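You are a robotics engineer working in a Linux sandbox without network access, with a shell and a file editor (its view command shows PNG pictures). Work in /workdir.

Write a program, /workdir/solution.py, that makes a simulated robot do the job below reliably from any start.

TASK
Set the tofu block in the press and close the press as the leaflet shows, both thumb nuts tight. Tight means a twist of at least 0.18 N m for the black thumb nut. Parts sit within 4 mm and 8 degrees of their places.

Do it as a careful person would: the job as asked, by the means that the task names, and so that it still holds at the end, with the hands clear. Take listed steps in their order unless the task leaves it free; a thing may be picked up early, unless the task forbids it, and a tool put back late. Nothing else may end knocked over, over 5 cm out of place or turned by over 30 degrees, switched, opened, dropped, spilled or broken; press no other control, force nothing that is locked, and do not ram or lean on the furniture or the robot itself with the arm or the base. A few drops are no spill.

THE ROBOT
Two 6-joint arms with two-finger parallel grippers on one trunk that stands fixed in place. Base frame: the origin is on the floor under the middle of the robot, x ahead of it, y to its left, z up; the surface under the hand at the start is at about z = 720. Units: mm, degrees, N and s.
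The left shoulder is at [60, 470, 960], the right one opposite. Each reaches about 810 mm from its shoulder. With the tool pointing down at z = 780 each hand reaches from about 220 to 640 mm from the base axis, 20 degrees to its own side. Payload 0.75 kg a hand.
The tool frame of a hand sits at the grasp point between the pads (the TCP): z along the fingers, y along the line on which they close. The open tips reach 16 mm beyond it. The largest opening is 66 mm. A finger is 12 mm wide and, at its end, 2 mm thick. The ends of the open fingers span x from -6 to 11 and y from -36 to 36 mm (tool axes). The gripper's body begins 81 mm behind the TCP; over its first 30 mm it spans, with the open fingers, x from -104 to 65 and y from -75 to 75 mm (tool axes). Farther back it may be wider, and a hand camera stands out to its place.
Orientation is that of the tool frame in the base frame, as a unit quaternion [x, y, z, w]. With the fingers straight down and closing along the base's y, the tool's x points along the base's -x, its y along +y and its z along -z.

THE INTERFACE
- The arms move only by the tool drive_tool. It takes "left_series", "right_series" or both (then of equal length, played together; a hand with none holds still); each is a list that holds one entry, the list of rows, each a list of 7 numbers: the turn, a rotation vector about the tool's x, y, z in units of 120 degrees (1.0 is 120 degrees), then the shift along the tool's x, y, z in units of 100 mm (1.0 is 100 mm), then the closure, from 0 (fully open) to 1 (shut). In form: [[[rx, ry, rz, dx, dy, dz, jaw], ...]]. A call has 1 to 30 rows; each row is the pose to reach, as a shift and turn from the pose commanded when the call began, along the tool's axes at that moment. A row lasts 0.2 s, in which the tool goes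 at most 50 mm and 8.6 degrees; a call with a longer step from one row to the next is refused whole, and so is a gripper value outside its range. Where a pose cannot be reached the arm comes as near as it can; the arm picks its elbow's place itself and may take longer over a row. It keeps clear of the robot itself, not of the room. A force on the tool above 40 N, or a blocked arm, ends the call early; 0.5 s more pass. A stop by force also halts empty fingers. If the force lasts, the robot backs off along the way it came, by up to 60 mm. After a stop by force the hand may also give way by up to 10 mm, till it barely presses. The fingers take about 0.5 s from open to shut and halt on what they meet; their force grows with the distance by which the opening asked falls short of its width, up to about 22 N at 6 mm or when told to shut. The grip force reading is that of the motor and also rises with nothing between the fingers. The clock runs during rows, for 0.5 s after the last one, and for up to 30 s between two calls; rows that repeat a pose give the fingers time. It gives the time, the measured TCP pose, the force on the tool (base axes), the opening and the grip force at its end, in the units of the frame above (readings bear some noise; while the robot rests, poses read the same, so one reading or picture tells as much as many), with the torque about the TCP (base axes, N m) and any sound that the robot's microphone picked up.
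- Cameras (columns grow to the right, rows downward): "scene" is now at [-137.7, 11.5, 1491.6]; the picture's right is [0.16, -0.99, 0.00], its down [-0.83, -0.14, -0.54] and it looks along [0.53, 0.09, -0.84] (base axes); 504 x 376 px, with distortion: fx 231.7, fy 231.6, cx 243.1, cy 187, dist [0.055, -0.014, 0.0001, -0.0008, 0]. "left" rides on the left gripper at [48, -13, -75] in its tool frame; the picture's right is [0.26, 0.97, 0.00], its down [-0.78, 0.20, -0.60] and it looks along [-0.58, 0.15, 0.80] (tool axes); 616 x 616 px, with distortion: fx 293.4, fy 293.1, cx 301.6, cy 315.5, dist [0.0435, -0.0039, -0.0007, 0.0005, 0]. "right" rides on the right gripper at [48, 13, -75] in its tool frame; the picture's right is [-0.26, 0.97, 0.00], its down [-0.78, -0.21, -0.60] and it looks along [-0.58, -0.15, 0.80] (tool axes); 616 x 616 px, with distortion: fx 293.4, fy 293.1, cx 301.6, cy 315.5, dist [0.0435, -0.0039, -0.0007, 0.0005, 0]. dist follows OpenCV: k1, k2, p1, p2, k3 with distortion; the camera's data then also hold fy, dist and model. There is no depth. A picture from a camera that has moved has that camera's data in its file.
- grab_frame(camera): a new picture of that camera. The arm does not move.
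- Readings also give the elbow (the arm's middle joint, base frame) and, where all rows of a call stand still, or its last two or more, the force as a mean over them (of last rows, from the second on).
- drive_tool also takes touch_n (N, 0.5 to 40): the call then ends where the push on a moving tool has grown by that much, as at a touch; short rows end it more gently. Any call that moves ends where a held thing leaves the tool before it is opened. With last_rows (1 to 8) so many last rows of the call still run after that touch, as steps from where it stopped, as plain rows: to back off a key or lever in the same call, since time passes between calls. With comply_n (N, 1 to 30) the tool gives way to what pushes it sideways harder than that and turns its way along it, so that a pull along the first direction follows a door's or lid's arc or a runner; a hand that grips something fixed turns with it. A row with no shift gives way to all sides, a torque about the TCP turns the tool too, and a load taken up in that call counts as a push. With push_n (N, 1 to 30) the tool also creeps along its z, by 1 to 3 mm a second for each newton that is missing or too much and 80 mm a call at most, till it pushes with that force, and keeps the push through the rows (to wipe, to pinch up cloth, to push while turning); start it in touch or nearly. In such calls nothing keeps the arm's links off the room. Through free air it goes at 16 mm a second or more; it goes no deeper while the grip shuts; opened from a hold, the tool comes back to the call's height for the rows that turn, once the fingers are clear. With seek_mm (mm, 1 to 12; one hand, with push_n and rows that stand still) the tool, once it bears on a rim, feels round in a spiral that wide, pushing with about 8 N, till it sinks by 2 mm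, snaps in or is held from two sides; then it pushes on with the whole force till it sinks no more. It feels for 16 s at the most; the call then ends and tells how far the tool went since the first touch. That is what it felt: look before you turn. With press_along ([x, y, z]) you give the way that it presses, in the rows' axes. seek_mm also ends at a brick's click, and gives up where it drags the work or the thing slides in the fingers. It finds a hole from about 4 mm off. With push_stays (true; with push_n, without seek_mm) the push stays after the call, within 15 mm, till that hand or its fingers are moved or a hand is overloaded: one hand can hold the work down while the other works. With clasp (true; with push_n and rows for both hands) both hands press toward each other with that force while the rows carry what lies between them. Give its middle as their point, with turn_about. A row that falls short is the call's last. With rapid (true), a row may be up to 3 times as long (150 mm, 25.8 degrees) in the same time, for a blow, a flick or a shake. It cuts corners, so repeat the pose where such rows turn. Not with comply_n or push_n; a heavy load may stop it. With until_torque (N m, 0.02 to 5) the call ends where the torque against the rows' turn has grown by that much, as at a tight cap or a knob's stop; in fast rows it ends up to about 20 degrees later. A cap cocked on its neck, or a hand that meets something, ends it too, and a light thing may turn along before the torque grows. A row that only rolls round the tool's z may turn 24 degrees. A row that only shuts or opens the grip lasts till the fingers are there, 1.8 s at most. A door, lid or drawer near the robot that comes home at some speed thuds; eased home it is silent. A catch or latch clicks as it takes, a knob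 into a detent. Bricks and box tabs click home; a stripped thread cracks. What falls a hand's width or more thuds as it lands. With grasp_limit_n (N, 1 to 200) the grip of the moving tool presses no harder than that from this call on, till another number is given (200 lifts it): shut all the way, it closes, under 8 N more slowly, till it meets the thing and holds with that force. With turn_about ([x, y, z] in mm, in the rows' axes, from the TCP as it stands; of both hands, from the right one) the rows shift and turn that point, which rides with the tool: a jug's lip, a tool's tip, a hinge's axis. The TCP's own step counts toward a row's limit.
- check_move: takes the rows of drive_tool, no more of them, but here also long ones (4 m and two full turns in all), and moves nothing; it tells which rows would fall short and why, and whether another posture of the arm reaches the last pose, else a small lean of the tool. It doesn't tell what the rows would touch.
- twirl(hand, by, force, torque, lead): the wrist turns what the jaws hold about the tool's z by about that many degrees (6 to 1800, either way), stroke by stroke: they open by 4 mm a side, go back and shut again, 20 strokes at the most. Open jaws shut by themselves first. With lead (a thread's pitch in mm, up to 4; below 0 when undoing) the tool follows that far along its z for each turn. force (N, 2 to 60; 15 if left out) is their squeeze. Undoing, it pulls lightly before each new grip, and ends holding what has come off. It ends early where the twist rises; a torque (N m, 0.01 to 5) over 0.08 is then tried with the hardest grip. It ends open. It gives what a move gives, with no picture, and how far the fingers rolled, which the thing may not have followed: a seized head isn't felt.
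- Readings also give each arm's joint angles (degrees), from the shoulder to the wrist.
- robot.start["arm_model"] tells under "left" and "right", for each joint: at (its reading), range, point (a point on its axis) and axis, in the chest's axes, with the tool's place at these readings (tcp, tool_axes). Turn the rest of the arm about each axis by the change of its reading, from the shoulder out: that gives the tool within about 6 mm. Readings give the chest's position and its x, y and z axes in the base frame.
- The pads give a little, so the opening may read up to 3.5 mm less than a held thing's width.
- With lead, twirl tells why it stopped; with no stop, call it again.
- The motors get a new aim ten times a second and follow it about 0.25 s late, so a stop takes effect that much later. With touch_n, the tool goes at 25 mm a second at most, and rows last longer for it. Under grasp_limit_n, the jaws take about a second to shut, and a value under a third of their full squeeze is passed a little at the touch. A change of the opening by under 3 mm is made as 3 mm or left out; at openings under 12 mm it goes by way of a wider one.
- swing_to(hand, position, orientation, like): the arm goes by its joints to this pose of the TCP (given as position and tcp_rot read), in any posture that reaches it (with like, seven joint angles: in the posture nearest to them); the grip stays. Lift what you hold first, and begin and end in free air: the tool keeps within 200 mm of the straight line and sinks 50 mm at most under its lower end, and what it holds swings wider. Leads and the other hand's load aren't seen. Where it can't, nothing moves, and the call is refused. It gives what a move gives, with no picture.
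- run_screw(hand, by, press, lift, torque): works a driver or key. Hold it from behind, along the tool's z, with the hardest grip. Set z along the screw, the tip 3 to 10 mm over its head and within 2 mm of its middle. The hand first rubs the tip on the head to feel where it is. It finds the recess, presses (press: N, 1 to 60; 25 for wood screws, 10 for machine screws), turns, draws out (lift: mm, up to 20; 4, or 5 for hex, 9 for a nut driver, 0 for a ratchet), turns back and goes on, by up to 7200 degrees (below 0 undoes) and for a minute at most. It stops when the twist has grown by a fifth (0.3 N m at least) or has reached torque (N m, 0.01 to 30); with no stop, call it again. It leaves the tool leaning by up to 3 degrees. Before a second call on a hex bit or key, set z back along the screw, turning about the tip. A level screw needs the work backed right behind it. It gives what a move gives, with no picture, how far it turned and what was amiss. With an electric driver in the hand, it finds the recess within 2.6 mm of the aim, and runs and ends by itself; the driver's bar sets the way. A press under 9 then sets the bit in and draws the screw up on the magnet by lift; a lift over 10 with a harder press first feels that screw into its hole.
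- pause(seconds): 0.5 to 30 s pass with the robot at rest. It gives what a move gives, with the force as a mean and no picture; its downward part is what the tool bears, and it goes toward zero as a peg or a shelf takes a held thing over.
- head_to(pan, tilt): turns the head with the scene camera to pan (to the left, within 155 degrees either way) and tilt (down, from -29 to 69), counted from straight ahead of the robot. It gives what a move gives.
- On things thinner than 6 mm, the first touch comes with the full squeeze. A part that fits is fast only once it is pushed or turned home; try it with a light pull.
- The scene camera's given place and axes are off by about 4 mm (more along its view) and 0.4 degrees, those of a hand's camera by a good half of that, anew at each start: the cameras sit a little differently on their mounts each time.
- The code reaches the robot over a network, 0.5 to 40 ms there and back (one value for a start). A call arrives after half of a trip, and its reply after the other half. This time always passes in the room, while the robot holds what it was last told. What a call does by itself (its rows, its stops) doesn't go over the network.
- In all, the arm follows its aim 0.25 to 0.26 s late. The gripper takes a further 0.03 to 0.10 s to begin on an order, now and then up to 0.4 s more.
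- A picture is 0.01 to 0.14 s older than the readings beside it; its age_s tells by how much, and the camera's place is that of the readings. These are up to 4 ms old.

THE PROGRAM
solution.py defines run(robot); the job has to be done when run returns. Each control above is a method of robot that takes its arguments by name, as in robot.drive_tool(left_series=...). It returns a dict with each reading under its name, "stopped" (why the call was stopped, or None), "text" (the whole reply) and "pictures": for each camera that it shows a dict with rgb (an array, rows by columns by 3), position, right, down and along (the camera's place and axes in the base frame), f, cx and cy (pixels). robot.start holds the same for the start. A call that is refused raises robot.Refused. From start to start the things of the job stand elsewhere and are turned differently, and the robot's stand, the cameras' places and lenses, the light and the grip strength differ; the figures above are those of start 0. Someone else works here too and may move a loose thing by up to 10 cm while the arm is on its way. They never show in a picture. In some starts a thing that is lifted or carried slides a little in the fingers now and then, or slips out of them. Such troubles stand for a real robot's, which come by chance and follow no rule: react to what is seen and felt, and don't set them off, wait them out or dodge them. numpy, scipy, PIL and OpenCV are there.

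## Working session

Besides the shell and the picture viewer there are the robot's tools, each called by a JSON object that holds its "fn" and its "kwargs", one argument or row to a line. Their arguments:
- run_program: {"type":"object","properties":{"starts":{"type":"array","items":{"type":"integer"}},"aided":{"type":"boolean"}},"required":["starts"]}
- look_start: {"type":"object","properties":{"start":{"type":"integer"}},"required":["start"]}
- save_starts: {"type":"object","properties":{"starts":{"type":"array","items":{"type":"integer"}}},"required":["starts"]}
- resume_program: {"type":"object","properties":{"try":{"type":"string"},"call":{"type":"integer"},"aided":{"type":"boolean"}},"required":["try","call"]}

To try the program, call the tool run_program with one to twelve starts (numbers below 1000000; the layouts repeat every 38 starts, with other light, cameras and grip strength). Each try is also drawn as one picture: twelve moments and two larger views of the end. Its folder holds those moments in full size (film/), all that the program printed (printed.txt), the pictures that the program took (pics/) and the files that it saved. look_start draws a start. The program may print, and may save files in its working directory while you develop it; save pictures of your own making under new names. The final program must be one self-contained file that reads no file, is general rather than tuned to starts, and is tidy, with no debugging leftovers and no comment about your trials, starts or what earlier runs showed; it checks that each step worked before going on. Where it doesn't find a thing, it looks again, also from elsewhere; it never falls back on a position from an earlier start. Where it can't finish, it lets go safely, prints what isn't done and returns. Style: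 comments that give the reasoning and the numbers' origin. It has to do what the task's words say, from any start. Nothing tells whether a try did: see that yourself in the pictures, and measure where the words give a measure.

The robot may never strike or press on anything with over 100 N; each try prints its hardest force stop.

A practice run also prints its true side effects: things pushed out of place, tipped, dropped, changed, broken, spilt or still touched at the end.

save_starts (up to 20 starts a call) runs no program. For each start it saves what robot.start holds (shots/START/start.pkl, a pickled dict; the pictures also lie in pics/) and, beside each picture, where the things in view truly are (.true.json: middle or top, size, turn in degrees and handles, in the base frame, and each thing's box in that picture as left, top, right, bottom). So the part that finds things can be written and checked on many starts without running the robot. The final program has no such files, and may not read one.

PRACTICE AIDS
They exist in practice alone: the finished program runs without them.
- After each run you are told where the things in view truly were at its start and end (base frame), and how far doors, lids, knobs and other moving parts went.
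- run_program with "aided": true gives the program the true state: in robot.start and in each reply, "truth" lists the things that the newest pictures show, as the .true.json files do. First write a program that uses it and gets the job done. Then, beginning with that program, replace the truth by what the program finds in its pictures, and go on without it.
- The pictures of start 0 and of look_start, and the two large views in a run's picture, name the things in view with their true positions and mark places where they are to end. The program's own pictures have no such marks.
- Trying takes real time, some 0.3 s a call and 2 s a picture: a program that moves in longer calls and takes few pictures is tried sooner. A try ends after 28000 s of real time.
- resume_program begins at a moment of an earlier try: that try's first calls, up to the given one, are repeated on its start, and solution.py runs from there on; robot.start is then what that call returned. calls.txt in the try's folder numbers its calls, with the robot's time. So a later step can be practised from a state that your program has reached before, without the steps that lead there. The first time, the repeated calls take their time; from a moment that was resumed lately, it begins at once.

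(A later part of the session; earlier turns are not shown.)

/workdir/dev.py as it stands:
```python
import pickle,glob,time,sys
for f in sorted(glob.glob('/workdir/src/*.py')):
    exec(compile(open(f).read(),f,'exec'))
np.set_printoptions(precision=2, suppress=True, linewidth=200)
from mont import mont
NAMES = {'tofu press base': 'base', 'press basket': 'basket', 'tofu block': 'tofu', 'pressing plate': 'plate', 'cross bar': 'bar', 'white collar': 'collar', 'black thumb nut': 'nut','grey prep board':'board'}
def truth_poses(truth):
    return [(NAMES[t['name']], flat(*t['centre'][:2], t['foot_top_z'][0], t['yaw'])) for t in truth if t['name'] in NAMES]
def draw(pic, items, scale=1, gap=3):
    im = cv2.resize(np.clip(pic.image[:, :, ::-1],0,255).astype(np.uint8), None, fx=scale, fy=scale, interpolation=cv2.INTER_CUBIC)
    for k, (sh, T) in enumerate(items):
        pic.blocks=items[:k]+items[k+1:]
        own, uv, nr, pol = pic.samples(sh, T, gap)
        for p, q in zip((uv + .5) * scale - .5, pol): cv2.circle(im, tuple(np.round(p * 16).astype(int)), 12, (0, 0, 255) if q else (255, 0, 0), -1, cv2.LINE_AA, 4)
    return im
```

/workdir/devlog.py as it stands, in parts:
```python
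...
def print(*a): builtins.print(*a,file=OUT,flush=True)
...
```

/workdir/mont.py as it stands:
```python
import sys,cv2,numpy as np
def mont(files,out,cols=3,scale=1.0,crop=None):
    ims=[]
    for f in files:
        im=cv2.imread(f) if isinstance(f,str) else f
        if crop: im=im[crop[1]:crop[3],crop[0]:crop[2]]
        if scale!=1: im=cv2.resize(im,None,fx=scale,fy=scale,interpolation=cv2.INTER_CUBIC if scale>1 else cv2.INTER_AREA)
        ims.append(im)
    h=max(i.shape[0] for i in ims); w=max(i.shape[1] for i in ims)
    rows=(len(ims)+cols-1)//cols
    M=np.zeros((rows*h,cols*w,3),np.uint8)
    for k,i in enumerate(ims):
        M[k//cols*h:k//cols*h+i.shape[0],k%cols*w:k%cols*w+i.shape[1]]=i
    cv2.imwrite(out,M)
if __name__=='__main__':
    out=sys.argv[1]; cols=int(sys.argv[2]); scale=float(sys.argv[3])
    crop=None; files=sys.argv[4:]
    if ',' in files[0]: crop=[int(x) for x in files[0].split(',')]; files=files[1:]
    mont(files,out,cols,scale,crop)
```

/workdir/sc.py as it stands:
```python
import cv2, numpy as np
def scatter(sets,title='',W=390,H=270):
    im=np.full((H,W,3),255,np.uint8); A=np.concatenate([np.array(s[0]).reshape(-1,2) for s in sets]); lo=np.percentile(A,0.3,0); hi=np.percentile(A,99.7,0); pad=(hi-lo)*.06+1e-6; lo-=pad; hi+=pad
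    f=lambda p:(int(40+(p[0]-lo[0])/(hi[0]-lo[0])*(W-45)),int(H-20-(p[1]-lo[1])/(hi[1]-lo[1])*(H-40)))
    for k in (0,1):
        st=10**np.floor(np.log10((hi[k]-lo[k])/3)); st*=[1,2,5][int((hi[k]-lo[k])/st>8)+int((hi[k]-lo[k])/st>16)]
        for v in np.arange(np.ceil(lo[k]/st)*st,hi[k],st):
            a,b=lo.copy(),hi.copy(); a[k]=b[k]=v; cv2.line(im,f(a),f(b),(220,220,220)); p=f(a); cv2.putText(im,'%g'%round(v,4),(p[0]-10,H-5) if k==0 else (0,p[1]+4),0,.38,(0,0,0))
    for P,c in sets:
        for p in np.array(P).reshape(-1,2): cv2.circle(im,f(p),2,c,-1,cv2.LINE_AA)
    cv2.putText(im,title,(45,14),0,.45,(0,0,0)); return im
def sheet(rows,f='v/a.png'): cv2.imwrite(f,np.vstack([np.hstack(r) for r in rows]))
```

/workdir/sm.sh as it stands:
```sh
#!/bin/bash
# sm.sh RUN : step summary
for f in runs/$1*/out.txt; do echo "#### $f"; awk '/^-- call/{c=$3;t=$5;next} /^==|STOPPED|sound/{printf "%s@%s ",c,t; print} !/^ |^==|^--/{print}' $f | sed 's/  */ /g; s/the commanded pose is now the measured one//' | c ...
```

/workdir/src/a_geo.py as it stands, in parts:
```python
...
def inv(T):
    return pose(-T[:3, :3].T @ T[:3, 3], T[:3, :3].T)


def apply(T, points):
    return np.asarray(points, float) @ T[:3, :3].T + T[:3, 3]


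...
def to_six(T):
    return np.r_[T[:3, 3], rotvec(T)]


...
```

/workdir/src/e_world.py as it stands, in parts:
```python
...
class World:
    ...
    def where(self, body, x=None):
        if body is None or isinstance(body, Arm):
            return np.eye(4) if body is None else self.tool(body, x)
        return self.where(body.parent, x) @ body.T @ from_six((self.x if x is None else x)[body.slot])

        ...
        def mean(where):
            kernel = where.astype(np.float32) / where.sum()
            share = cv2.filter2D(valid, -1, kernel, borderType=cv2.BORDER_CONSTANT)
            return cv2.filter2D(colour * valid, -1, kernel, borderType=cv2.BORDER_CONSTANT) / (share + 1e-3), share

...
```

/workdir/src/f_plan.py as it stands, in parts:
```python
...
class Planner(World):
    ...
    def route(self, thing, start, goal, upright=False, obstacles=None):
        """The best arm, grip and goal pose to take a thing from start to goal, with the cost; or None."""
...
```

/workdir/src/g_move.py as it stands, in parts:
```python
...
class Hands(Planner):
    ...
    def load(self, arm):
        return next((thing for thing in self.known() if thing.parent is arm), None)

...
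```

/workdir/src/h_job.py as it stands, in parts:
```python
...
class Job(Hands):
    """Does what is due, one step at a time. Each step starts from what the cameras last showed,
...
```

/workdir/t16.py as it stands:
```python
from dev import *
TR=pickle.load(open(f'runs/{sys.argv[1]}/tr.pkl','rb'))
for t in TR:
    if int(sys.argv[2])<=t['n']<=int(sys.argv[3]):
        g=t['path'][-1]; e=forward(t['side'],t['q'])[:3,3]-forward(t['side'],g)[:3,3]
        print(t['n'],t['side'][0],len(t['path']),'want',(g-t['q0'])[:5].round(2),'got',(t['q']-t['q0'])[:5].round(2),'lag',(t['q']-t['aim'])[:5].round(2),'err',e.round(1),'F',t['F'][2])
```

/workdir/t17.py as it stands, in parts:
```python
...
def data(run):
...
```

View /workdir/v/a.png

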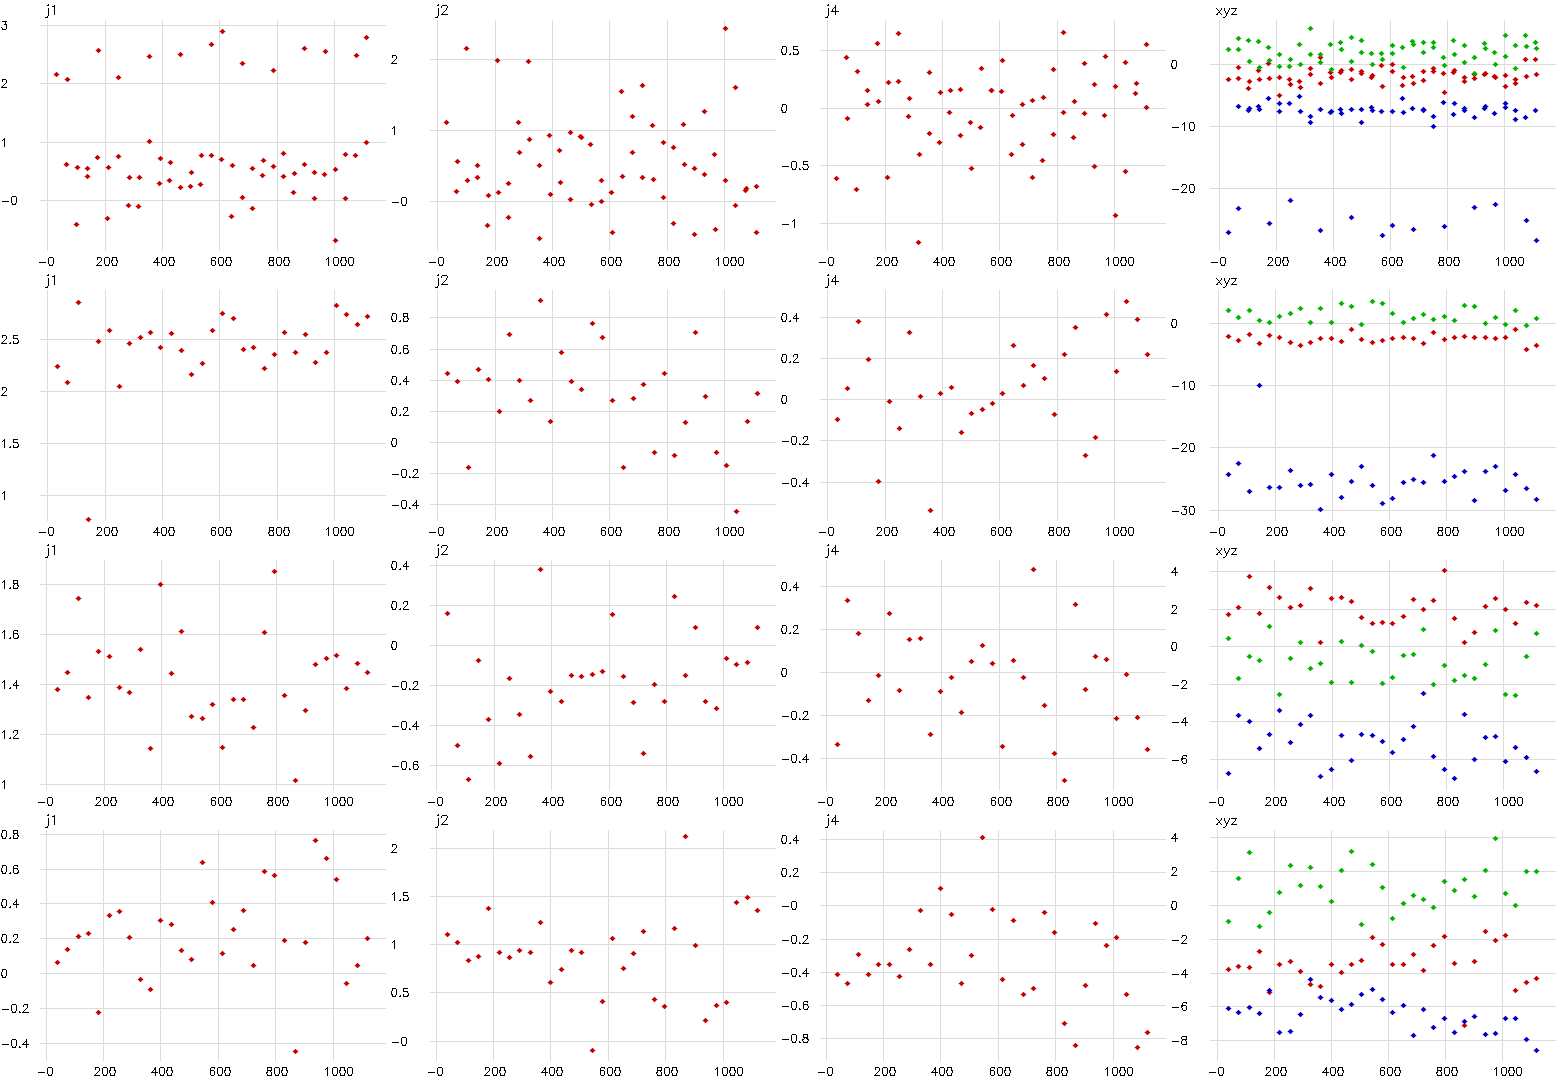

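```bash
cd /workdir; for s in 26 3 13; do echo "### $s"; awk '/== install (basket|tofu|plate|bar|collar|nut)/{p=1; g=0; print} /== (seated|aside|search|screw|SETB)/{p=0} p&&/gripped/{g=1} p&&g&&/sink|held/{print}' runs/026_start$s/out.txt | sed 's/  pic.*| held.*rel/   rel/; s/true.*//' | awk '/sink/{print last; print; getline; print; next} /==/{print} {last=$0}' | cut -c1-120 | sed 's/  */ /g' | paste -sd' ' | sed 's/== /\n== /g' | sed 's/ rel / | /g'; done
```

```text
### 26

== install basket left 2 [-34. 32. 43. 180. -0. 0.]  | [-0.1 0.3 21.6 0. 0.1]   sink [ 0.82 -0.23 1.53] [0.3, -1.0, 4.8]  | [-0.2 -0.5 6.6 0.4 0.2]  
== install tofu left 22 [ 2. 0. 31. 0. 180. 0.] 
== install tofu left 22 [ 2. 0. 31. 0. 180. 0.]  | [ 0. 1. 56.3 -0.2 0.3]   sink [-0.24 0.4 -1.7 ] [0.6, 0.4, -1.4]  | [ 0.2 -0.1 42.5 -0.3 0. ]   | [ 0. 1. 56.3 -0.2 0.3]   sink [ 0.89 -0.26 0.05] [0.7, -0.9, 3.5]  | [-0.4 -0.5 9.6 -0.2 0. ]  
== install plate left 3 [ -2. 0. 26. 180. -0. 0.]  | [ 0.1 0. 59.9 0.1 0.2]   sink [0.66 0.02 1.06] [1.1, 1.1, 2.1]  | [-1.4 -0.6 46.4 0.1 0.1]  
== install bar right 32 [-22. 0. 11. 174. -0. 47.]  | [ -0.3 -0.2 112.9 0.1 0.5]   sink [-0.13 -0.38 -1.31] [0.3, 1.4, 0.2]  | [-0.2 -0.2 96.3 -0. 0.5]   | [ -0.3 -0.2 112.9 0.1 0.5]   sink [-0.3 0.66 1.44] [0.4, -2.7, 2.3]  | [ 0.5 0. 75. -0. 0.4]  
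== install collar right 24 [ 4. 0. 19. -0. -174. -0.]  | [-76.9 0.4 113.4 0.1 0.6]   sink [ 0.51 1.06 -0.13] [1.3, 1.3, 1.1]  | [-75.1 -0.4 98.1 0.4 0.6]   | [-76.9 0.4 113.4 0.1 0.6]   sink [ 0.08 0.61 -0.79] [-2.1, -4.2, 1.7]  | [-75.3 -0.3 84.7 0.4 1.1]  
== install collar left 19 [ -2. -1. 19. 174. 47. 0.]  | [ 75.9 0.3 115.4 30.2 0.2]   sink [-0.82 0.46 -0.31] [0.6, -1.1, 1.7]  | [76.3 1.1 97.6 30.1 0.1]   | [ 75.9 0.3 115.4 30.2 0.2]   sink [-0.95 0.28 0.75] [1.0, -0.6, 2.3]  | [75.9 0.6 86.1 30. 0.2]  
== install nut left 0 [ 0. 0. 22. 156. 90. 0.]  | [ 75.7 -0.8 114.1 -0.1 0.4]   sink [0.32 0.15 2.77] [-0.4, 0.8, 11.3]  | [ 75.9 0.2 104.7 -0.3 0.2]  
== install nut left 4 [ 0. 0. 22. 156. -90. 0.]  | [-76.1 -0.2 110.3 -75. 1. ]   sink [ 0.3 -0.35 2.92] [0.7, 0.4, 11.3]  | [-75.8 0.1 104.8 -75.2 0.8] 
### 3

== install basket left 12 [ -32. 32. 43. -180. 0. 9.]  | [ 0.2 0.3 20.8 0. 0.3]   sink [0.35 1.41 1.74] [-7.6, 10.1, 7.8]  | [ 0.6 -0. 6.9 0.2 0. ]  
== install tofu left 27 [ -2. 0. 31. 180. -0. 0.]  | [-0.1 0.5 52.7 0.1 0.2]   sink [-1.47 1.15 -3.87] [-2.2, 2.1, -0.9]  | [ 1. 1.7 40.6 0.1 1.3]   | [-0.1 0.5 52.7 0.1 0.2]   sink [-1.68 -0.25 0.13] [-1.6, 1.7, 1.0]  | [-1. 1.5 9.8 -0.1 1.2]  
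== install plate left 7 [ -2. 0. 26. 180. -0. 0.]  | [ 0.9 0.7 51.9 -0.2 0.6]   sink [0.11 0.61 1.07] [0.8, -1.0, 1.2]  | [ 1. -0.3 46.9 -0.2 0.5]  
== install plate left 12 [ 4. 0. 25. -0. -174. -0.] 
== install plate left 11 [ -2. 0. 26. 180. -0. 0.]  | [ 0.7 0.5 63.6 0. 1.1]   sink [ 0.56 -0.17 1.44] [1.5, -0.5, 2.7]  | [-0. -0.2 47.3 0.1 1.2]  
== install bar right 18 [ -7. 0. 12. 178. -0. 28.]  | [ -0.7 -0.1 114.5 -0.1 0. ]   sink [-0.25 -0.52 0.23] [1.2, 2.1, 0.3]  | [-0.5 0.1 98.3 0.2 0. ]   | [ -0.7 -0.1 114.5 -0.1 0. ]   sink [0.06 0. 0.79] [2.3, 1.1, 2.8]  | [ 0. -0. 74.5 0.3 0. ]  
== install collar right 22 [ 2. 0. 19. 0. 180. 0.]  | [-76.2 0.4 113.2 75. 0. ]   sink [-1.88 -0.09 -0.62] [-0.6, -1.1, -0.1]  | [-76. 1.5 97.3 75.1 0.5]   | [-76.2 0.4 113.2 75. 0. ]   sink [-1.15 -0.39 0.09] [0.6, 0.7, 1.2]  | [-76.5 1.1 85.6 75.2 0.9]  
== install collar left 19 [ 2. 1. 19. 23. -178. -0.]  | [ 75.5 -0.3 114.4 -30. 0.1]   sink [-0.06 0.71 2.75] [0.9, -1.3, 1.5]  | [ 76.8 0.5 99.9 -30.1 0.2]   | [ 75.5 -0.3 114.4 -30. 0.1]   sink [0.36 0.33 2.29] [0.8, -0.7, 1.1]  | [ 76.2 -0.3 87.9 -30.3 0.1]  
== install nut right 2 [ 0. 0. 22. 0. 180. 0.]  | [-75.5 0.7 107.7 -44.8 0. ]   sink [0.54 0.17 1.99] [-3.5, -3.9, 6.3]  | [-75.9 0.1 104.4 -45.2 0. ]  
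== install nut left 1 [ 0. 0. 22. 156. 90. 0.]  | [ 76.1 0.4 117.3 -15.1 0. ]   sink [ 0.61 -0.52 2.56] [0.9, -0.8, 7.9]  | [ 75.8 -0. 104.4 -14.8 0. ] 
### 13

== install basket left 2 [-34. 32. 43. 180. -0. 0.] 
== install basket left 2 [-34. 32. 43. 180. -0. 0.] 
== install basket left 2 [-34. -32. 43. 180. -0. 0.]  | [-0.7 -0.1 19.1 -0. 1.3]   sink [ 1.23 -0.26 2.29] [-1.4, -0.9, 4.2]  | [-0.1 -1.1 8.4 0. 1.3]  
== install tofu left 22 [ 2. 0. 31. 0. 180. 0.]  | [-0.2 0. 55.2 0.1 0. ]   sink [ 0.01 -0.33 -1.51] [1.5, -1.6, -0.4]  | [ 0.2 0.2 42.2 0. 0.2]   | [-0.2 0. 55.2 0.1 0. ]   sink [-0.12 0.32 -0.23] [-0.2, 0.7, 1.8]  | [-0.1 -0.3 9.5 0. 0. ]  
== install plate left 2 [ -2. 0. 26. 180. -0. 0.]  | [-0.4 0.6 60.2 0. 0. ]   sink [ 1.17 -0.07 2.35] [1.1, -0.6, 1.2]  | [-0.1 -0.9 48.5 0.2 0. ]  
== install plate left 4 [ -2. 0. 26. 180. -0. 0.] 
== install plate left 2 [ -2. 0. 26. 180. -0. 0.]  | [ 0.4 -0. 59.5 0. 0. ]   sink [ 0.22 -1.62 5.57] [-1.3, 0.1, 7.2]  | [ 0.3 -0.1 50.6 -0.1 0. ]   | [ 1.5 1.1 64.8 0. 0. ]   sink [ 1.36 -1.51 2.34] [-1.1, 0.2, 5.0]  | [-2.8 -1.1 47.6 -0.3 0. ]  
== install bar left 48 [ -2. 0. 11. -0. -150. -0.]  | [ 0.4 -0. 112.9 -0. 0. ]   sink [-0.46 0.08 -0.08] [1.0, -0.1, 0.9]  | [ 0.3 0.8 97.9 -0.1 0. ]   | [ 0.4 -0. 112.9 -0. 0. ]   sink [-0.47 -0.72 0.57] [1.4, 0.3, 1.7]  | [-0.8 0.6 74.1 -0.4 0. ]  
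== install collar right 32 [ 3. -6. 18. -82. -142. -13.]  | [-76.2 -0.2 106.6 59.8 0. ]   sink [ 0.22 -1.03 -2.77] [-0.4, 0.0, 1.4]  | [-77. -0. 95.7 59.7 0. ]   | [-76.2 -0.2 106.6 59.8 0. ]   sink [-0.47 -0.28 -2.34] [0.3, -0.5, 1.7]  | [-76.2 0.6 83.2 59.9 0. ]  
== install collar left 52 [ 0. 8. 17. 114. -114. 24.]  | [ 76.6 -0.7 115.5 0.4 0.6]   sink [-0.14 0.36 0.11] [-1.3, 0.9, 1.3]  | [76.1 0.5 98. -0. 0. ]   | [ 76.6 -0.7 115.5 0.4 0.6]   sink [ 0.2 -0.76 1.2 ] [0.1, -0.6, 1.8]  | [75.5 -0.1 86.8 0.1 0.7]  
== install nut left 0 [ 0. 0. 22. 0. 180. 0.] 
== install nut left 0 [ 0. 0. 22. 0. 180. 0.]  | [ 76.6 2.1 115.9 60.3 0. ]   sink [ 2.07 -1.98 3.79] [0.4, -0.4, 12.8]  | [ 74. -2.1 105.9 59.9 0.4]   | [ 75.8 -0.9 118.2 59.9 0. ]   sink [ 3.04 -1.35 3.88] [0.2, -1.2, 7.4]  | [ 74.8 -2.9 105.8 59.7 0. ]  
== install nut left 1 [ 0. 0. 22. 156. -90. 0.]  | [-77.2 -1.2 108.6 -74.8 0. ]   sink [ 0.11 -0.28 2.6 ] [1.1, -3.1, 12.5]  | [-75.7 -0.1 104.7 -75.6 0. ] 
```

```bash
cd /workdir; export OMP_NUM_THREADS=1 OPENBLAS_NUM_THREADS=1; cat > t19.py <<'E'
from t17 import *
runs=['026_start13','026_start3','026_start26','026_start11']
D=[data(r)[0] for r in runs]
for j in range(5):
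  for w in (-1,1):
    A=np.concatenate([np.c_[X,np.full(len(X),k)] for k,X in enumerate(D)]); A=A[(A[:,0]==j)&(A[:,4]==w)&(A[:,5]>1.5)]
    W=np.where(A[:,8]>55,1,0.4)*np.where(A[:,-1]==3,0.4,1)
    M=np.c_[np.ones(len(A)),A[:,2],np.minimum(A[:,6],7)] if j in(1,2,4) else np.c_[np.ones(len(A)),0*A[:,2],np.minimum(A[:,6],7)]
    c=np.linalg.lstsq(M*W[:,None],A[:,3]*W,rcond=None)[0]; r=A[:,3]-M@c
    print(j,w,len(A),'const,g,speed',c.round(3),'g mean',A[:,2].mean().round(2),'sd',r[A[:,8]>55].std().round(2),'per run/arm',np.array([r[(A[:,-1]==k)&(A[:,1]==s)].mean() if ((A[:,-1]==k)&(A[:,1]==s)).sum()>4 else np.nan for k in range(4) for s in (1,0)]).round(2))
E
python3 t19.py
```

```text
0 -1 322 const,g,speed [0.16 0.   0.01] g mean 0.0 sd 0.23 per run/arm [-0.06  0.13 -0.02 -0.03 -0.01 -0.05  0.02 -0.02]
0 1 405 const,g,speed [-0.14  0.    0.01] g mean 0.0 sd 0.22 per run/arm [-0.03  0.    0.04 -0.01  0.03 -0.12 -0.06 -0.02]
1 -1 447 const,g,speed [0.58 2.81 0.02] g mean 0.53 sd 0.28 per run/arm [ 0.05  0.09 -0.08 -0.07 -0.16  0.12  0.12 -0.03]
1 1 471 const,g,speed [-0.3   0.88 -0.03] g mean 0.75 sd 0.31 per run/arm [-0.03  0.07 -0.03  0.06 -0.08  0.14 -0.17 -0.16]
2 -1 358 const,g,speed [ 0.92 -0.17  0.17] g mean 0.81 sd 0.58 per run/arm [ 0.06  0.26 -0.08 -0.19 -0.08 -0.02  0.08  0.2 ]
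2 1 456 const,g,speed [-0.19  0.19  0.01] g mean 0.78 sd 0.41 per run/arm [ 0.05 -0.23  0.02 -0.01  0.3   0.03 -0.07  0.08]
3 -1 31 const,g,speed [ 0.08  0.   -0.01] g mean 0.03 sd 0.18 per run/arm [ 0.01   nan  0.07   nan   nan -0.13   nan   nan]
3 1 38 const,g,speed [-0.12  0.   -0.02] g mean -0.1 sd 0.17 per run/arm [ 0.04 -0.06  0.04  0.01   nan -0.08   nan   nan]
4 -1 431 const,g,speed [ 0.25  0.05 -0.02] g mean 0.02 sd 0.3 per run/arm [-0.02  0.05 -0.04  0.16 -0.01 -0.01 -0.05 -0.17]
4 1 482 const,g,speed [-0.2   0.09 -0.01] g mean 0.03 sd 0.36 per run/arm [-0.19  0.15  0.01  0.1   0.29 -0.24  0.08 -0.12]
```

```bash
cd /workdir; awk '/== screw -1 0 0.27 right/{p++} p==1' runs/026_start3/out.txt | head -32 | cut -c1-170; grep -n "screw -1 0 0.27" -B1 runs/026_start3/out.txt; awk '$1>=560 && $1<=590' runs/026_start3/trace.txt | cut -c1-150; tail -22 runs/026_start3/out.txt | cut -c1-150
```

```text
== screw -1 0 0.27 right
  pic132 [588] r z905 base0.93 boar0.83 bar0.84 plat0.80 bask0.85 nut0.83
   nut [-75.6   0.2  98.4  -0.1  -0.1   8.5] [454.8  29.4  89.6]
   settle [-0.49  1.78  0.23] z -2.6
   settle [-0.76 -1.21  0.01] z -4.8
   settle [-0.74 -1.98 -0.01] z -6.9
   settle [-0.67 -1.03 -0.  ] z -12.2
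   twist 4 0.03 0.25 [-3.8, -3.7, 14.0] 27.0
   twist 30 0.04 0.62 [-7.8, -9.8, 10.0] 27.0
   twist 30 0.04 0.54 [-2.2, -2.2, 11.5] 27.0
   twist 30 0.0 0.75 [-2.3, -2.1, 6.6] 27.0
   twist 30 0.03 0.62 [2.2, 0.8, 12.5] 27.0
   twist 30 0.03 0.83 [-1.2, -3.3, 8.7] 27.0
   twist 30 0.02 0.85 [-2.7, -3.0, 14.0] 27.0
   twist 30 0.05 0.93 [-8.4, -8.8, 7.8] 27.0
   twist 30 0.06 0.73 [-7.7, -9.0, 10.8] 27.0
  pic133 [608] r z823 boar0.62 bar0.05! nut0.03! coll0.09!
  pic134 [609] r z822 base0.05! boar0.67 bar0.06! nut0.03! coll0.13!
== SETBACK the nut is not where it was
-- call 614 t 818.8
== search nut
  pic135 [616] r z908 base0.11! boar0.81 bar0.08! tofu0.19! bask0.11! nut0.08! coll0.16!
  pic136 [618] r z908 base0.07! boar0.92 plat0.15! nut0.51! nut0.44! coll0.52! coll0.22!
  pic137 [621] r z922 base0.05! boar0.79 plat0.06! tofu0.88! nut0.38! nut0.08! coll0.13!
  pic138 [623] r z921 boar0.90
  pic139 [625] r z914 boar0.96
  pic140 [627] r z917 base0.00! boar0.98
  pic141 [629] r z916 base0.27! boar0.69
  pic142 [631] r z919 base0.07! boar0.74 bar0.09! nut0.64 nut0.08! coll0.16!
  pic143 [633] r z908 base0.13! boar0.83 bar0.19! plat0.06!
  pic144 [636] l z913 base0.03! boar0.90 bar0.09! plat0.07!
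  pic145 [638] l z907 base0.13! boar0.74 nut0.11! nut0.11! coll0.04!
424--- call 583 t 780.1
425:== screw -1 0 0.27 right
--
664--- call 1038 t 1502.7
665:== screw -1 0 0.27 right
560 754.4 real 4.7 left rows 5 [458.2, 107.7, 846.9] F [-3.7, 3.8, 4.1] M [-0.09, -0.14, 0.02] open 30.0 grip 32.6 pics 0
561 755.3 real 3.2 left rows 2 [458.5, 107.5, 846.7] F [-0.5, -1.6, 8.8] M [0.2, 0.21, 0.05] open 30.0 grip 32.9 pics 0
562 756.2 real 3.4 left rows 2 [458.5, 107.1, 846.7] F [0.3, -0.8, 10.1] M [0.2, 0.15, -0.01] open 30.0 grip 33.2 pics 0
563 757.2 real 3.2 left rows 2 [458.3, 106.8, 846.6] F [-2.0, -0.7, 3.6] M [0.06, 0.13, 0.01] open 30.0 grip 32.5 pics 0
564 758.1 real 3.2 left rows 2 [458.2, 106.4, 846.4] F [-1.2, 0.2, 4.3] M [0.0, 0.19, 0.02] open 30.0 grip 33.2 pics 0
565 759.0 real 3.1 left rows 2 [457.8, 106.4, 846.3] F [-1.7, 0.8, 3.1] M [0.07, 0.17, 0.05] open 30.0 grip 33.1 pics 0
566 759.9 real 3.2 left rows 2 [457.7, 106.5, 846.1] F [-0.7, 0.3, 9.5] M [0.09, 0.17, 0.04] open 30.0 grip 32.6 pics 0
567 760.8 real 3.3 left rows 2 [457.2, 106.9, 846.1] F [-0.4, 0.8, 6.3] M [0.17, 0.09, 0.07] open 30.0 grip 33.5 pics 0
568 761.8 real 3.2 left rows 2 [457.2, 107.3, 846.0] F [-1.9, 1.7, 8.4] M [0.15, 0.01, 0.03] open 30.0 grip 32.3 pics 0
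569 762.9 real 2.0 left rows 2 [457.3, 107.4, 844.9] F [-0.7, 1.8, 1.2] M [0.07, 0.06, -0.01] open 52.1 grip 0.1 pics 0
570 764.8 real 2.2 left rows 7 [457.5, 107.8, 842.1] F [-1.8, 2.0, 0.0] M [-0.03, -0.08, 0.03] open 52.1 grip 0.1 pics 0
572 766.2 real 1.4 left rows 2 [456.6, 108.9, 847.2] F [1.6, -1.3, -1.9] M [-0.1, -0.04, 0.04] open 52.1 grip 0.0 pics 0
573 767.1 real 1.1 left rows 2 [458.4, 105.4, 849.0] F [3.4, -1.9, -0.4] M [0.08, 0.02, -0.02] open 52.1 grip 0.1 pics 0
574 768.0 real 1.0 left rows 2 [459.1, 106.4, 849.3] F [2.4, -1.4, -0.5] M [-0.08, -0.02, -0.03] open 52.1 grip 0.0 pics 0
575 768.9 real 0.9 left rows 2 [458.2, 107.3, 849.5] F [1.0, -0.9, -1.4] M [-0.08, -0.05, 0.02] open 52.1 grip 0.0 pics 0
576 771.0 real 2.5 left rows 8 [458.3, 106.9, 850.9] F [-0.3, 0.8, -2.1] M [-0.04, -0.04, 0.0] open 52.1 grip 0.0 pics 0
577 772.6 real 4.0 left rows 2 [458.1, 106.9, 851.4] F [-0.4, 1.4, 0.2] M [0.05, -0.2, 0.02] open 30.4 grip 32.7 pics 0
578 773.5 real 3.3 left rows 2 [458.4, 107.0, 851.0] F [2.5, -0.4, 11.6] M [0.17, 0.04, 0.02] open 30.4 grip 32.4 pics 0
579 775.0 real 5.1 left rows 5 [458.5, 106.9, 851.0] F [-1.5, 0.3, 8.3] M [0.06, 0.1, 0.4] open 30.4 grip 33.5 pics 0
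580 776.1 real 1.9 left rows 2 [458.4, 107.9, 847.7] F [-2.5, 1.5, -0.3] M [-0.04, 0.01, 0.03] open 52.4 grip 0.0 pics 0
581 778.0 real 2.7 left rows 7 [457.2, 108.1, 846.9] F [-1.7, 1.0, 1.0] M [0.05, 0.07, 0.0] open 52.4 grip 0.0 pics 0
583 780.1 real 2.1 left rows 5 [453.2, 110.6, 905.0] F [-0.5, 0.6, -0.7] M [-0.06, -0.05, 0.03] open 52.4 grip 0.1 pics 0
584 783.0 real 3.3 left rows 12 [296.8, 422.3, 1002.6] F [3.7, -0.9, 0.2] M [-0.04, -0.11, 0.02] open 52.4 grip 0.1 pics 0
585 786.7 real 3.9 right rows 16 [451.8, -42.7, 906.5] F [-1.0, -1.2, 0.6] M [-0.07, 0.06, -0.06] open 52.4 grip 0.1 pics 0
586 787.6 real 0.9 right rows 2 [451.8, -42.7, 906.4] F [-1.3, -1.8, 0.7] M [-0.06, 0.06, -0.05] open 52.4 grip 0.0 pics 0
587 788.4 real 0.8 right rows 1 [452.1, -42.4, 907.3] F [-5.1, -4.9, -1.8] M [0.06, 0.0, 0.01] open 52.4 grip 0.1 pics 0
589 790.9 real 2.6 right rows 8 [456.5, -42.2, 849.6] F [0.9, 0.2, 1.1] M [-0.05, 0.06, -0.06] open 52.4 grip 0.0 pics 0
590 791.9 real 1.0 right rows 2 [456.3, -45.0, 847.4] F [2.1, 0.5, 0.6] M [0.09, -0.05, -0.03] open 52.4 grip 0.1 pics 0
  pic309 [1021] l z906 base0.05! boar0.86 plat0.62 bask0.05!
  pic310 [1023] l z905 base0.20! boar0.73 bar0.23! bask0.65 nut0.84
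  pic311 [1025] l z913 base0.26! boar0.76
  pic312 [1027] l z908 base0.73 boar1.00
  pic313 [1029] l z908 boar1.00
  pic314 [1031] l z917 boar0.84
== SETBACK the nut is nowhere to be seen
-- call 1033 t 1493.6
== search nut
  pic315 [1036] r z913 base0.30! boar0.85 bar0.14! nut0.86 nut0.10! coll0.17!
  pic316 [1038] r z915 base0.29! boar0.97 bar0.54! nut0.94 nut0.10! coll0.91 coll0.34!
-- call 1038 t 1502.7
== screw -1 0 0.27 right
  pic317 [1042] r z885 base0.27! boar0.86 bar0.87 plat0.71 bask0.81 nut0.83 nut0.26! coll0.18!
  pic318 [1043] r z885 base0.76 boar0.87 bar0.95 plat0.84 bask0.98 nut0.78 nut0.82
   nut [-75.9   0.3  97.3  -0.2   0.2 126.2] [427.5  17.   72.8]
   settle [ 0.33  0.47 -0.21] z -0.5
   twist 4 0.6 2.49 [-5.8, -7.3, 8.2] 30.0
  pic319 [1051] r z837 base0.66 boar0.78! bar0.82 bask0.78 nut0.83 nut0.86
   nut [-76.    0.3  97.5   0.1   0.2 125.7] [428.9  16.8  71.4]
-- call 1052 t 1521.9
The press is closed and both nuts are tight.
```

```bash
cd /workdir; export OMP_NUM_THREADS=1 OPENBLAS_NUM_THREADS=1; python3 t16.py 026_start3 584 600 | cut -c1-200; awk '$1>=589 && $1<=609' runs/026_start3/trace.txt | cut -c1-150; python3 - <<'E'
import pickle
TR=pickle.load(open('/workdir/runs/026_start3/tr.pkl','rb'))
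for t in TR:
    if 587<=t['n']<=596: print(t['n'],t['q'].round(2),t['aim'].round(2))
E
```

```text
584 l 11 want [ 33.37 -60.78  63.32  -0.33  -3.07] got [ 33.34 -61.53  63.55  -0.51  -3.19] lag [-0.3   1.47  0.36  0.05 -0.82] err [-1.3 -0.5  2. ] F 0.2
585 r 15 want [ 37.65  74.91 -86.48  -0.04  12.65] got [ 37.83  73.76 -86.02   0.03  12.52] lag [-0.11  0.83  0.53  0.02  0.19] err [-1.4  1.5  9.2] F 0.6
589 r 7 want [-0.5   3.22  4.32  0.14 -6.45] got [-0.33  4.01  3.29  0.1  -5.99] lag [ 0.11  0.74 -0.68 -0.08  0.7 ] err [-0.5  1.8 -2.6] F 1.1
590 r 1 want [ 0.    0.    0.   -0.42  0.26] got [-0.11  0.17  0.1  -0.2   0.42] lag [ 0.    0.9  -0.58  0.43 -0.11] err [-0.6 -1.1 -2.2] F 0.6
591 r 1 want [ 0.    0.    0.    0.07 -0.37] got [-0.04  0.26 -0.08 -0.02  0.08] lag [-0.04  1.16 -0.67 -0.14  0.7 ] err [-0.6 -1.8 -2.2] F 0.1
592 r 1 want [ 0.    0.    0.    0.21 -0.52] got [ 0.01  0.27  0.47  0.13 -0.92] lag [-0.03  1.43 -0.19 -0.19  0.11] err [-0.6 -0.9 -5.2] F 1.1
593 r 1 want [ 0.    0.    0.    0.06 -0.32] got [ 0.01 -0.01  0.02  0.16 -0.1 ] lag [-0.02  1.42 -0.18 -0.06  0.5 ] err [-0.9 -0.3 -0. ] F 0.3
596 r 1 want [ 0.    0.21  0.35  0.   -0.57] got [ 0.01 -0.02  0.09 -0.07 -0.21] lag [-0.   -0.29  0.09  0.02  0.77] err [0.3 0.2 3.7] F 16.1
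589 790.9 real 2.6 right rows 8 [456.5, -42.2, 849.6] F [0.9, 0.2, 1.1] M [-0.05, 0.06, -0.06] open 52.4 grip 0.0 pics 0
590 791.9 real 1.0 right rows 2 [456.3, -45.0, 847.4] F [2.1, 0.5, 0.6] M [0.09, -0.05, -0.03] open 52.4 grip 0.1 pics 0
591 792.8 real 1.0 right rows 2 [456.4, -45.7, 845.2] F [-4.9, -5.3, 0.1] M [0.07, -0.05, -0.01] open 52.4 grip 0.0 pics 0
592 793.7 real 0.9 right rows 2 [456.5, -44.8, 840.0] F [3.5, 3.5, 1.1] M [-0.09, 0.06, -0.01] open 52.4 grip 0.1 pics 0
593 794.6 real 0.9 right rows 2 [456.2, -44.2, 840.0] F [0.2, 0.4, 0.3] M [-0.11, 0.06, 0.03] open 52.4 grip 0.1 pics 0
594 796.3 real 1.9 right rows 6 [455.8, -44.3, 835.6] F [4.2, 3.4, 3.3] M [0.03, 0.02, -0.03] open 52.1 grip 0.0 pics 0
595 798.0 real 5.5 right rows 2 [454.8, -44.9, 835.6] F [0.2, 0.4, 0.1] M [0.23, 0.08, 0.01] open 27.0 grip 32.6 pics 0
596 798.9 real 3.4 right rows 2 [455.1, -44.7, 835.3] F [-0.5, -1.2, 16.1] M [-0.18, 0.13, -0.04] open 27.0 grip 33.0 pics 0
597 800.4 real 5.6 right rows 5 [455.2, -44.6, 835.3] F [-3.8, -3.7, 14.0] M [-0.16, 0.1, 0.03] open 27.0 grip 32.6 pics 0
598 801.3 real 4.5 right rows 2 [455.5, -44.3, 834.9] F [-7.8, -9.8, 10.0] M [0.18, 0.0, 0.04] open 27.0 grip 32.3 pics 0
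599 802.2 real 3.5 right rows 2 [456.0, -44.3, 834.8] F [-2.2, -2.2, 11.5] M [0.02, 0.15, 0.04] open 27.0 grip 32.7 pics 0
600 803.1 real 3.6 right rows 2 [456.5, -44.3, 834.7] F [-2.3, -2.1, 6.6] M [-0.02, 0.25, 0.0] open 27.0 grip 32.0 pics 0
601 804.2 real 3.9 right rows 2 [457.2, -44.5, 834.3] F [2.2, 0.8, 12.5] M [0.06, 0.05, 0.03] open 27.0 grip 31.9 pics 0
602 805.1 real 3.7 right rows 2 [457.4, -45.0, 834.2] F [-1.2, -3.3, 8.7] M [0.16, 0.07, 0.03] open 27.0 grip 32.5 pics 0
603 806.0 real 3.6 right rows 2 [457.2, -45.3, 834.0] F [-2.7, -3.0, 14.0] M [0.23, 0.0, 0.02] open 27.0 grip 31.9 pics 0
604 806.9 real 3.7 right rows 2 [456.8, -45.8, 833.9] F [-8.4, -8.8, 7.8] M [0.32, -0.15, 0.05] open 27.0 grip 32.3 pics 0
605 807.8 real 3.8 right rows 2 [456.4, -46.2, 833.7] F [-7.7, -9.0, 10.8] M [0.26, -0.05, 0.06] open 27.0 grip 32.6 pics 0
606 809.0 real 2.8 right rows 2 [455.7, -45.2, 827.5] F [-0.2, -1.0, 1.1] M [-0.02, 0.05, 0.03] open 52.1 grip 0.1 pics 0
607 810.7 real 4.9 right rows 6 [460.2, -48.4, 825.3] F [-2.3, -4.8, 0.9] M [0.05, -0.07, -0.09] open 51.7 grip 0.1 pics 0
589 [46.62 55.82 39.9   1.62 83.38 -2.49] [46.51 55.09 40.58  1.69 82.69 -2.5 ]
590 [46.51 55.99 40.    1.42 83.8  -2.36] [46.51 55.09 40.58  0.99 83.91 -2.14]
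591 [46.47 56.25 39.91  1.4  83.89 -2.38] [46.51 55.09 40.58  1.54 83.19 -2.14]
592 [46.48 56.52 40.39  1.53 82.97 -2.39] [46.51 55.09 40.58  1.72 82.86 -2.47]
593 [46.49 56.51 40.4   1.68 82.87 -2.35] [46.51 55.09 40.58  1.74 82.37 -2.47]
596 [  46.51   56.49   41.37    1.76   82.08 -113.48] [  46.51   56.77   41.28    1.74   81.31 -113.56]
```

```bash
cd /workdir; export OMP_NUM_THREADS=1 OPENBLAS_NUM_THREADS=1; ./sm.sh 026_start13 | tail -22 | head -16; cat > ck.py <<'E'
from dev import *
def load(run,n):
    class F: start=pickle.load(open('/workdir/shots/0/start.pkl','rb'))
    CK=pickle.load(open(glob.glob(f'runs/{run}*/ck.pkl')[0],'rb')); n=max(k for k in CK if k<=n); st=pickle.loads(CK[n]); w=Job(F)
    w.x,w.P=st['x'],st['P']; w.__dict__.update(st['extra'])
    for a,d in zip(w.arms,st['arms']): a.__dict__.update(d)
    for t,(d,p) in zip(w.things,st['things']): t.__dict__.update(d); t.parent=None if p is None else (w.arms+w.things)[p]
    return w
def state(w):
    for t in w.things: print(t.kind,None if t.T is None else to_six(w.where(t)).round(1),'board',None if t.T is None else apply(inv(w.where(w.board)),w.where(t)[:3,3]).round(),t.sure,t.post)
E
python3 - <<'E'
from ck import *
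w=load('026_start13',9999); state(w)
for nut in w.nuts:
    T=w.where(nut); print(w.route(nut,T,T))
E
```

```text
240@306.0 == install collar left 52 [ 0. 8. 17. 114. -114. 24.]
272@348.4 == seated collar [ -0.9 -0.2 0.2 1.1 1. -179.9]
272@348.4 == aside nut right 3 [309. -28. 729.]
295@383.7 == install nut left 0 [ 0. 0. 22. 0. 180. 0.]
295@383.7 == SETBACK the fingers do not get round the nut
308@404.3 == install nut left 0 [ 0. 0. 22. 0. 180. 0.]
308@404.3 [345] sound ['heard: thud']
348@446.9 == aside nut right 0 [ 476. -137. 729.]
371@473.4 == aside nut right 0 [ 476. -173. 729.]
392@494.5 == aside nut right 0 [ 476. -137. 729.]
415@518.0 == aside nut right 0 [ 476. -173. 729.]
437@539.4 == aside nut right 0 [ 452. -196. 729.]
458@561.5 == aside nut right 0 [ 476. -173. 729.]
479@587.8 == aside nut right 0 [477. -89. 729.]
504@612.7 == aside nut right 0 [ 476. -197. 729.]
524@635.0 == aside nut right 0 [477. -89. 729.]
base [437.9 115.1 729.7   0.   -0.   89.8] board [ 0. 79. 10.] True None
board [358.5 116.2 719.7   0.    0.  -90.4] board [ 0. -0.  0.] True None
bar [438.  115.8 804.4   0.6   0.5  89.8] board [-0. 80. 85.] True 0
plate [439.7 114.7 776.9  -0.5  -0.8  89.4] board [ 1. 81. 57.] True 0
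tofu [439.5 113.1 739.2   0.5   0.4 -89.9] board [ 2. 81. 19.] True 0
basket [438.4 116.  736.4   0.2  -0.1  89.6] board [-0. 80. 17.] True 0
nut [437.8  39.2 833.8   0.    0.2  28.9] board [ 76.  80. 114.] True -1
nut [542.8 193.4 719.6  -0.3   0.2  14.2] board [-79. 184.  -0.] True None
collar [438.3 192.1 816.4   0.1   0.4 -90.2] board [-77.  79.  97.] True 1
collar [438.   39.3 816.8   0.5   0.6 -30.3] board [76. 80. 97.] True -1
Route(cost=np.float64(4.177669150630739), arm=<dev.Arm object at 0x7fc9c9f00830>, grip=array([[-1.  ,  0.  ,  0.  ,  0.  ],
       [ 0.  ,  1.  ,  0.  ,  0.  ],
       [ 0.  ,  0.  , -1.  , 21.75],
       [ 0.  ,  0.  ,  0.  ,  1.  ]]), end=array([[  0.69,   0.72,   0.  , 437.77],
       [ -0.72,   0.69,   0.  ,  39.21],
       [ -0.  ,  -0.  ,   1.  , 833.84],
       [  0.  ,   0.  ,   0.  ,   1.  ]]))
None
```

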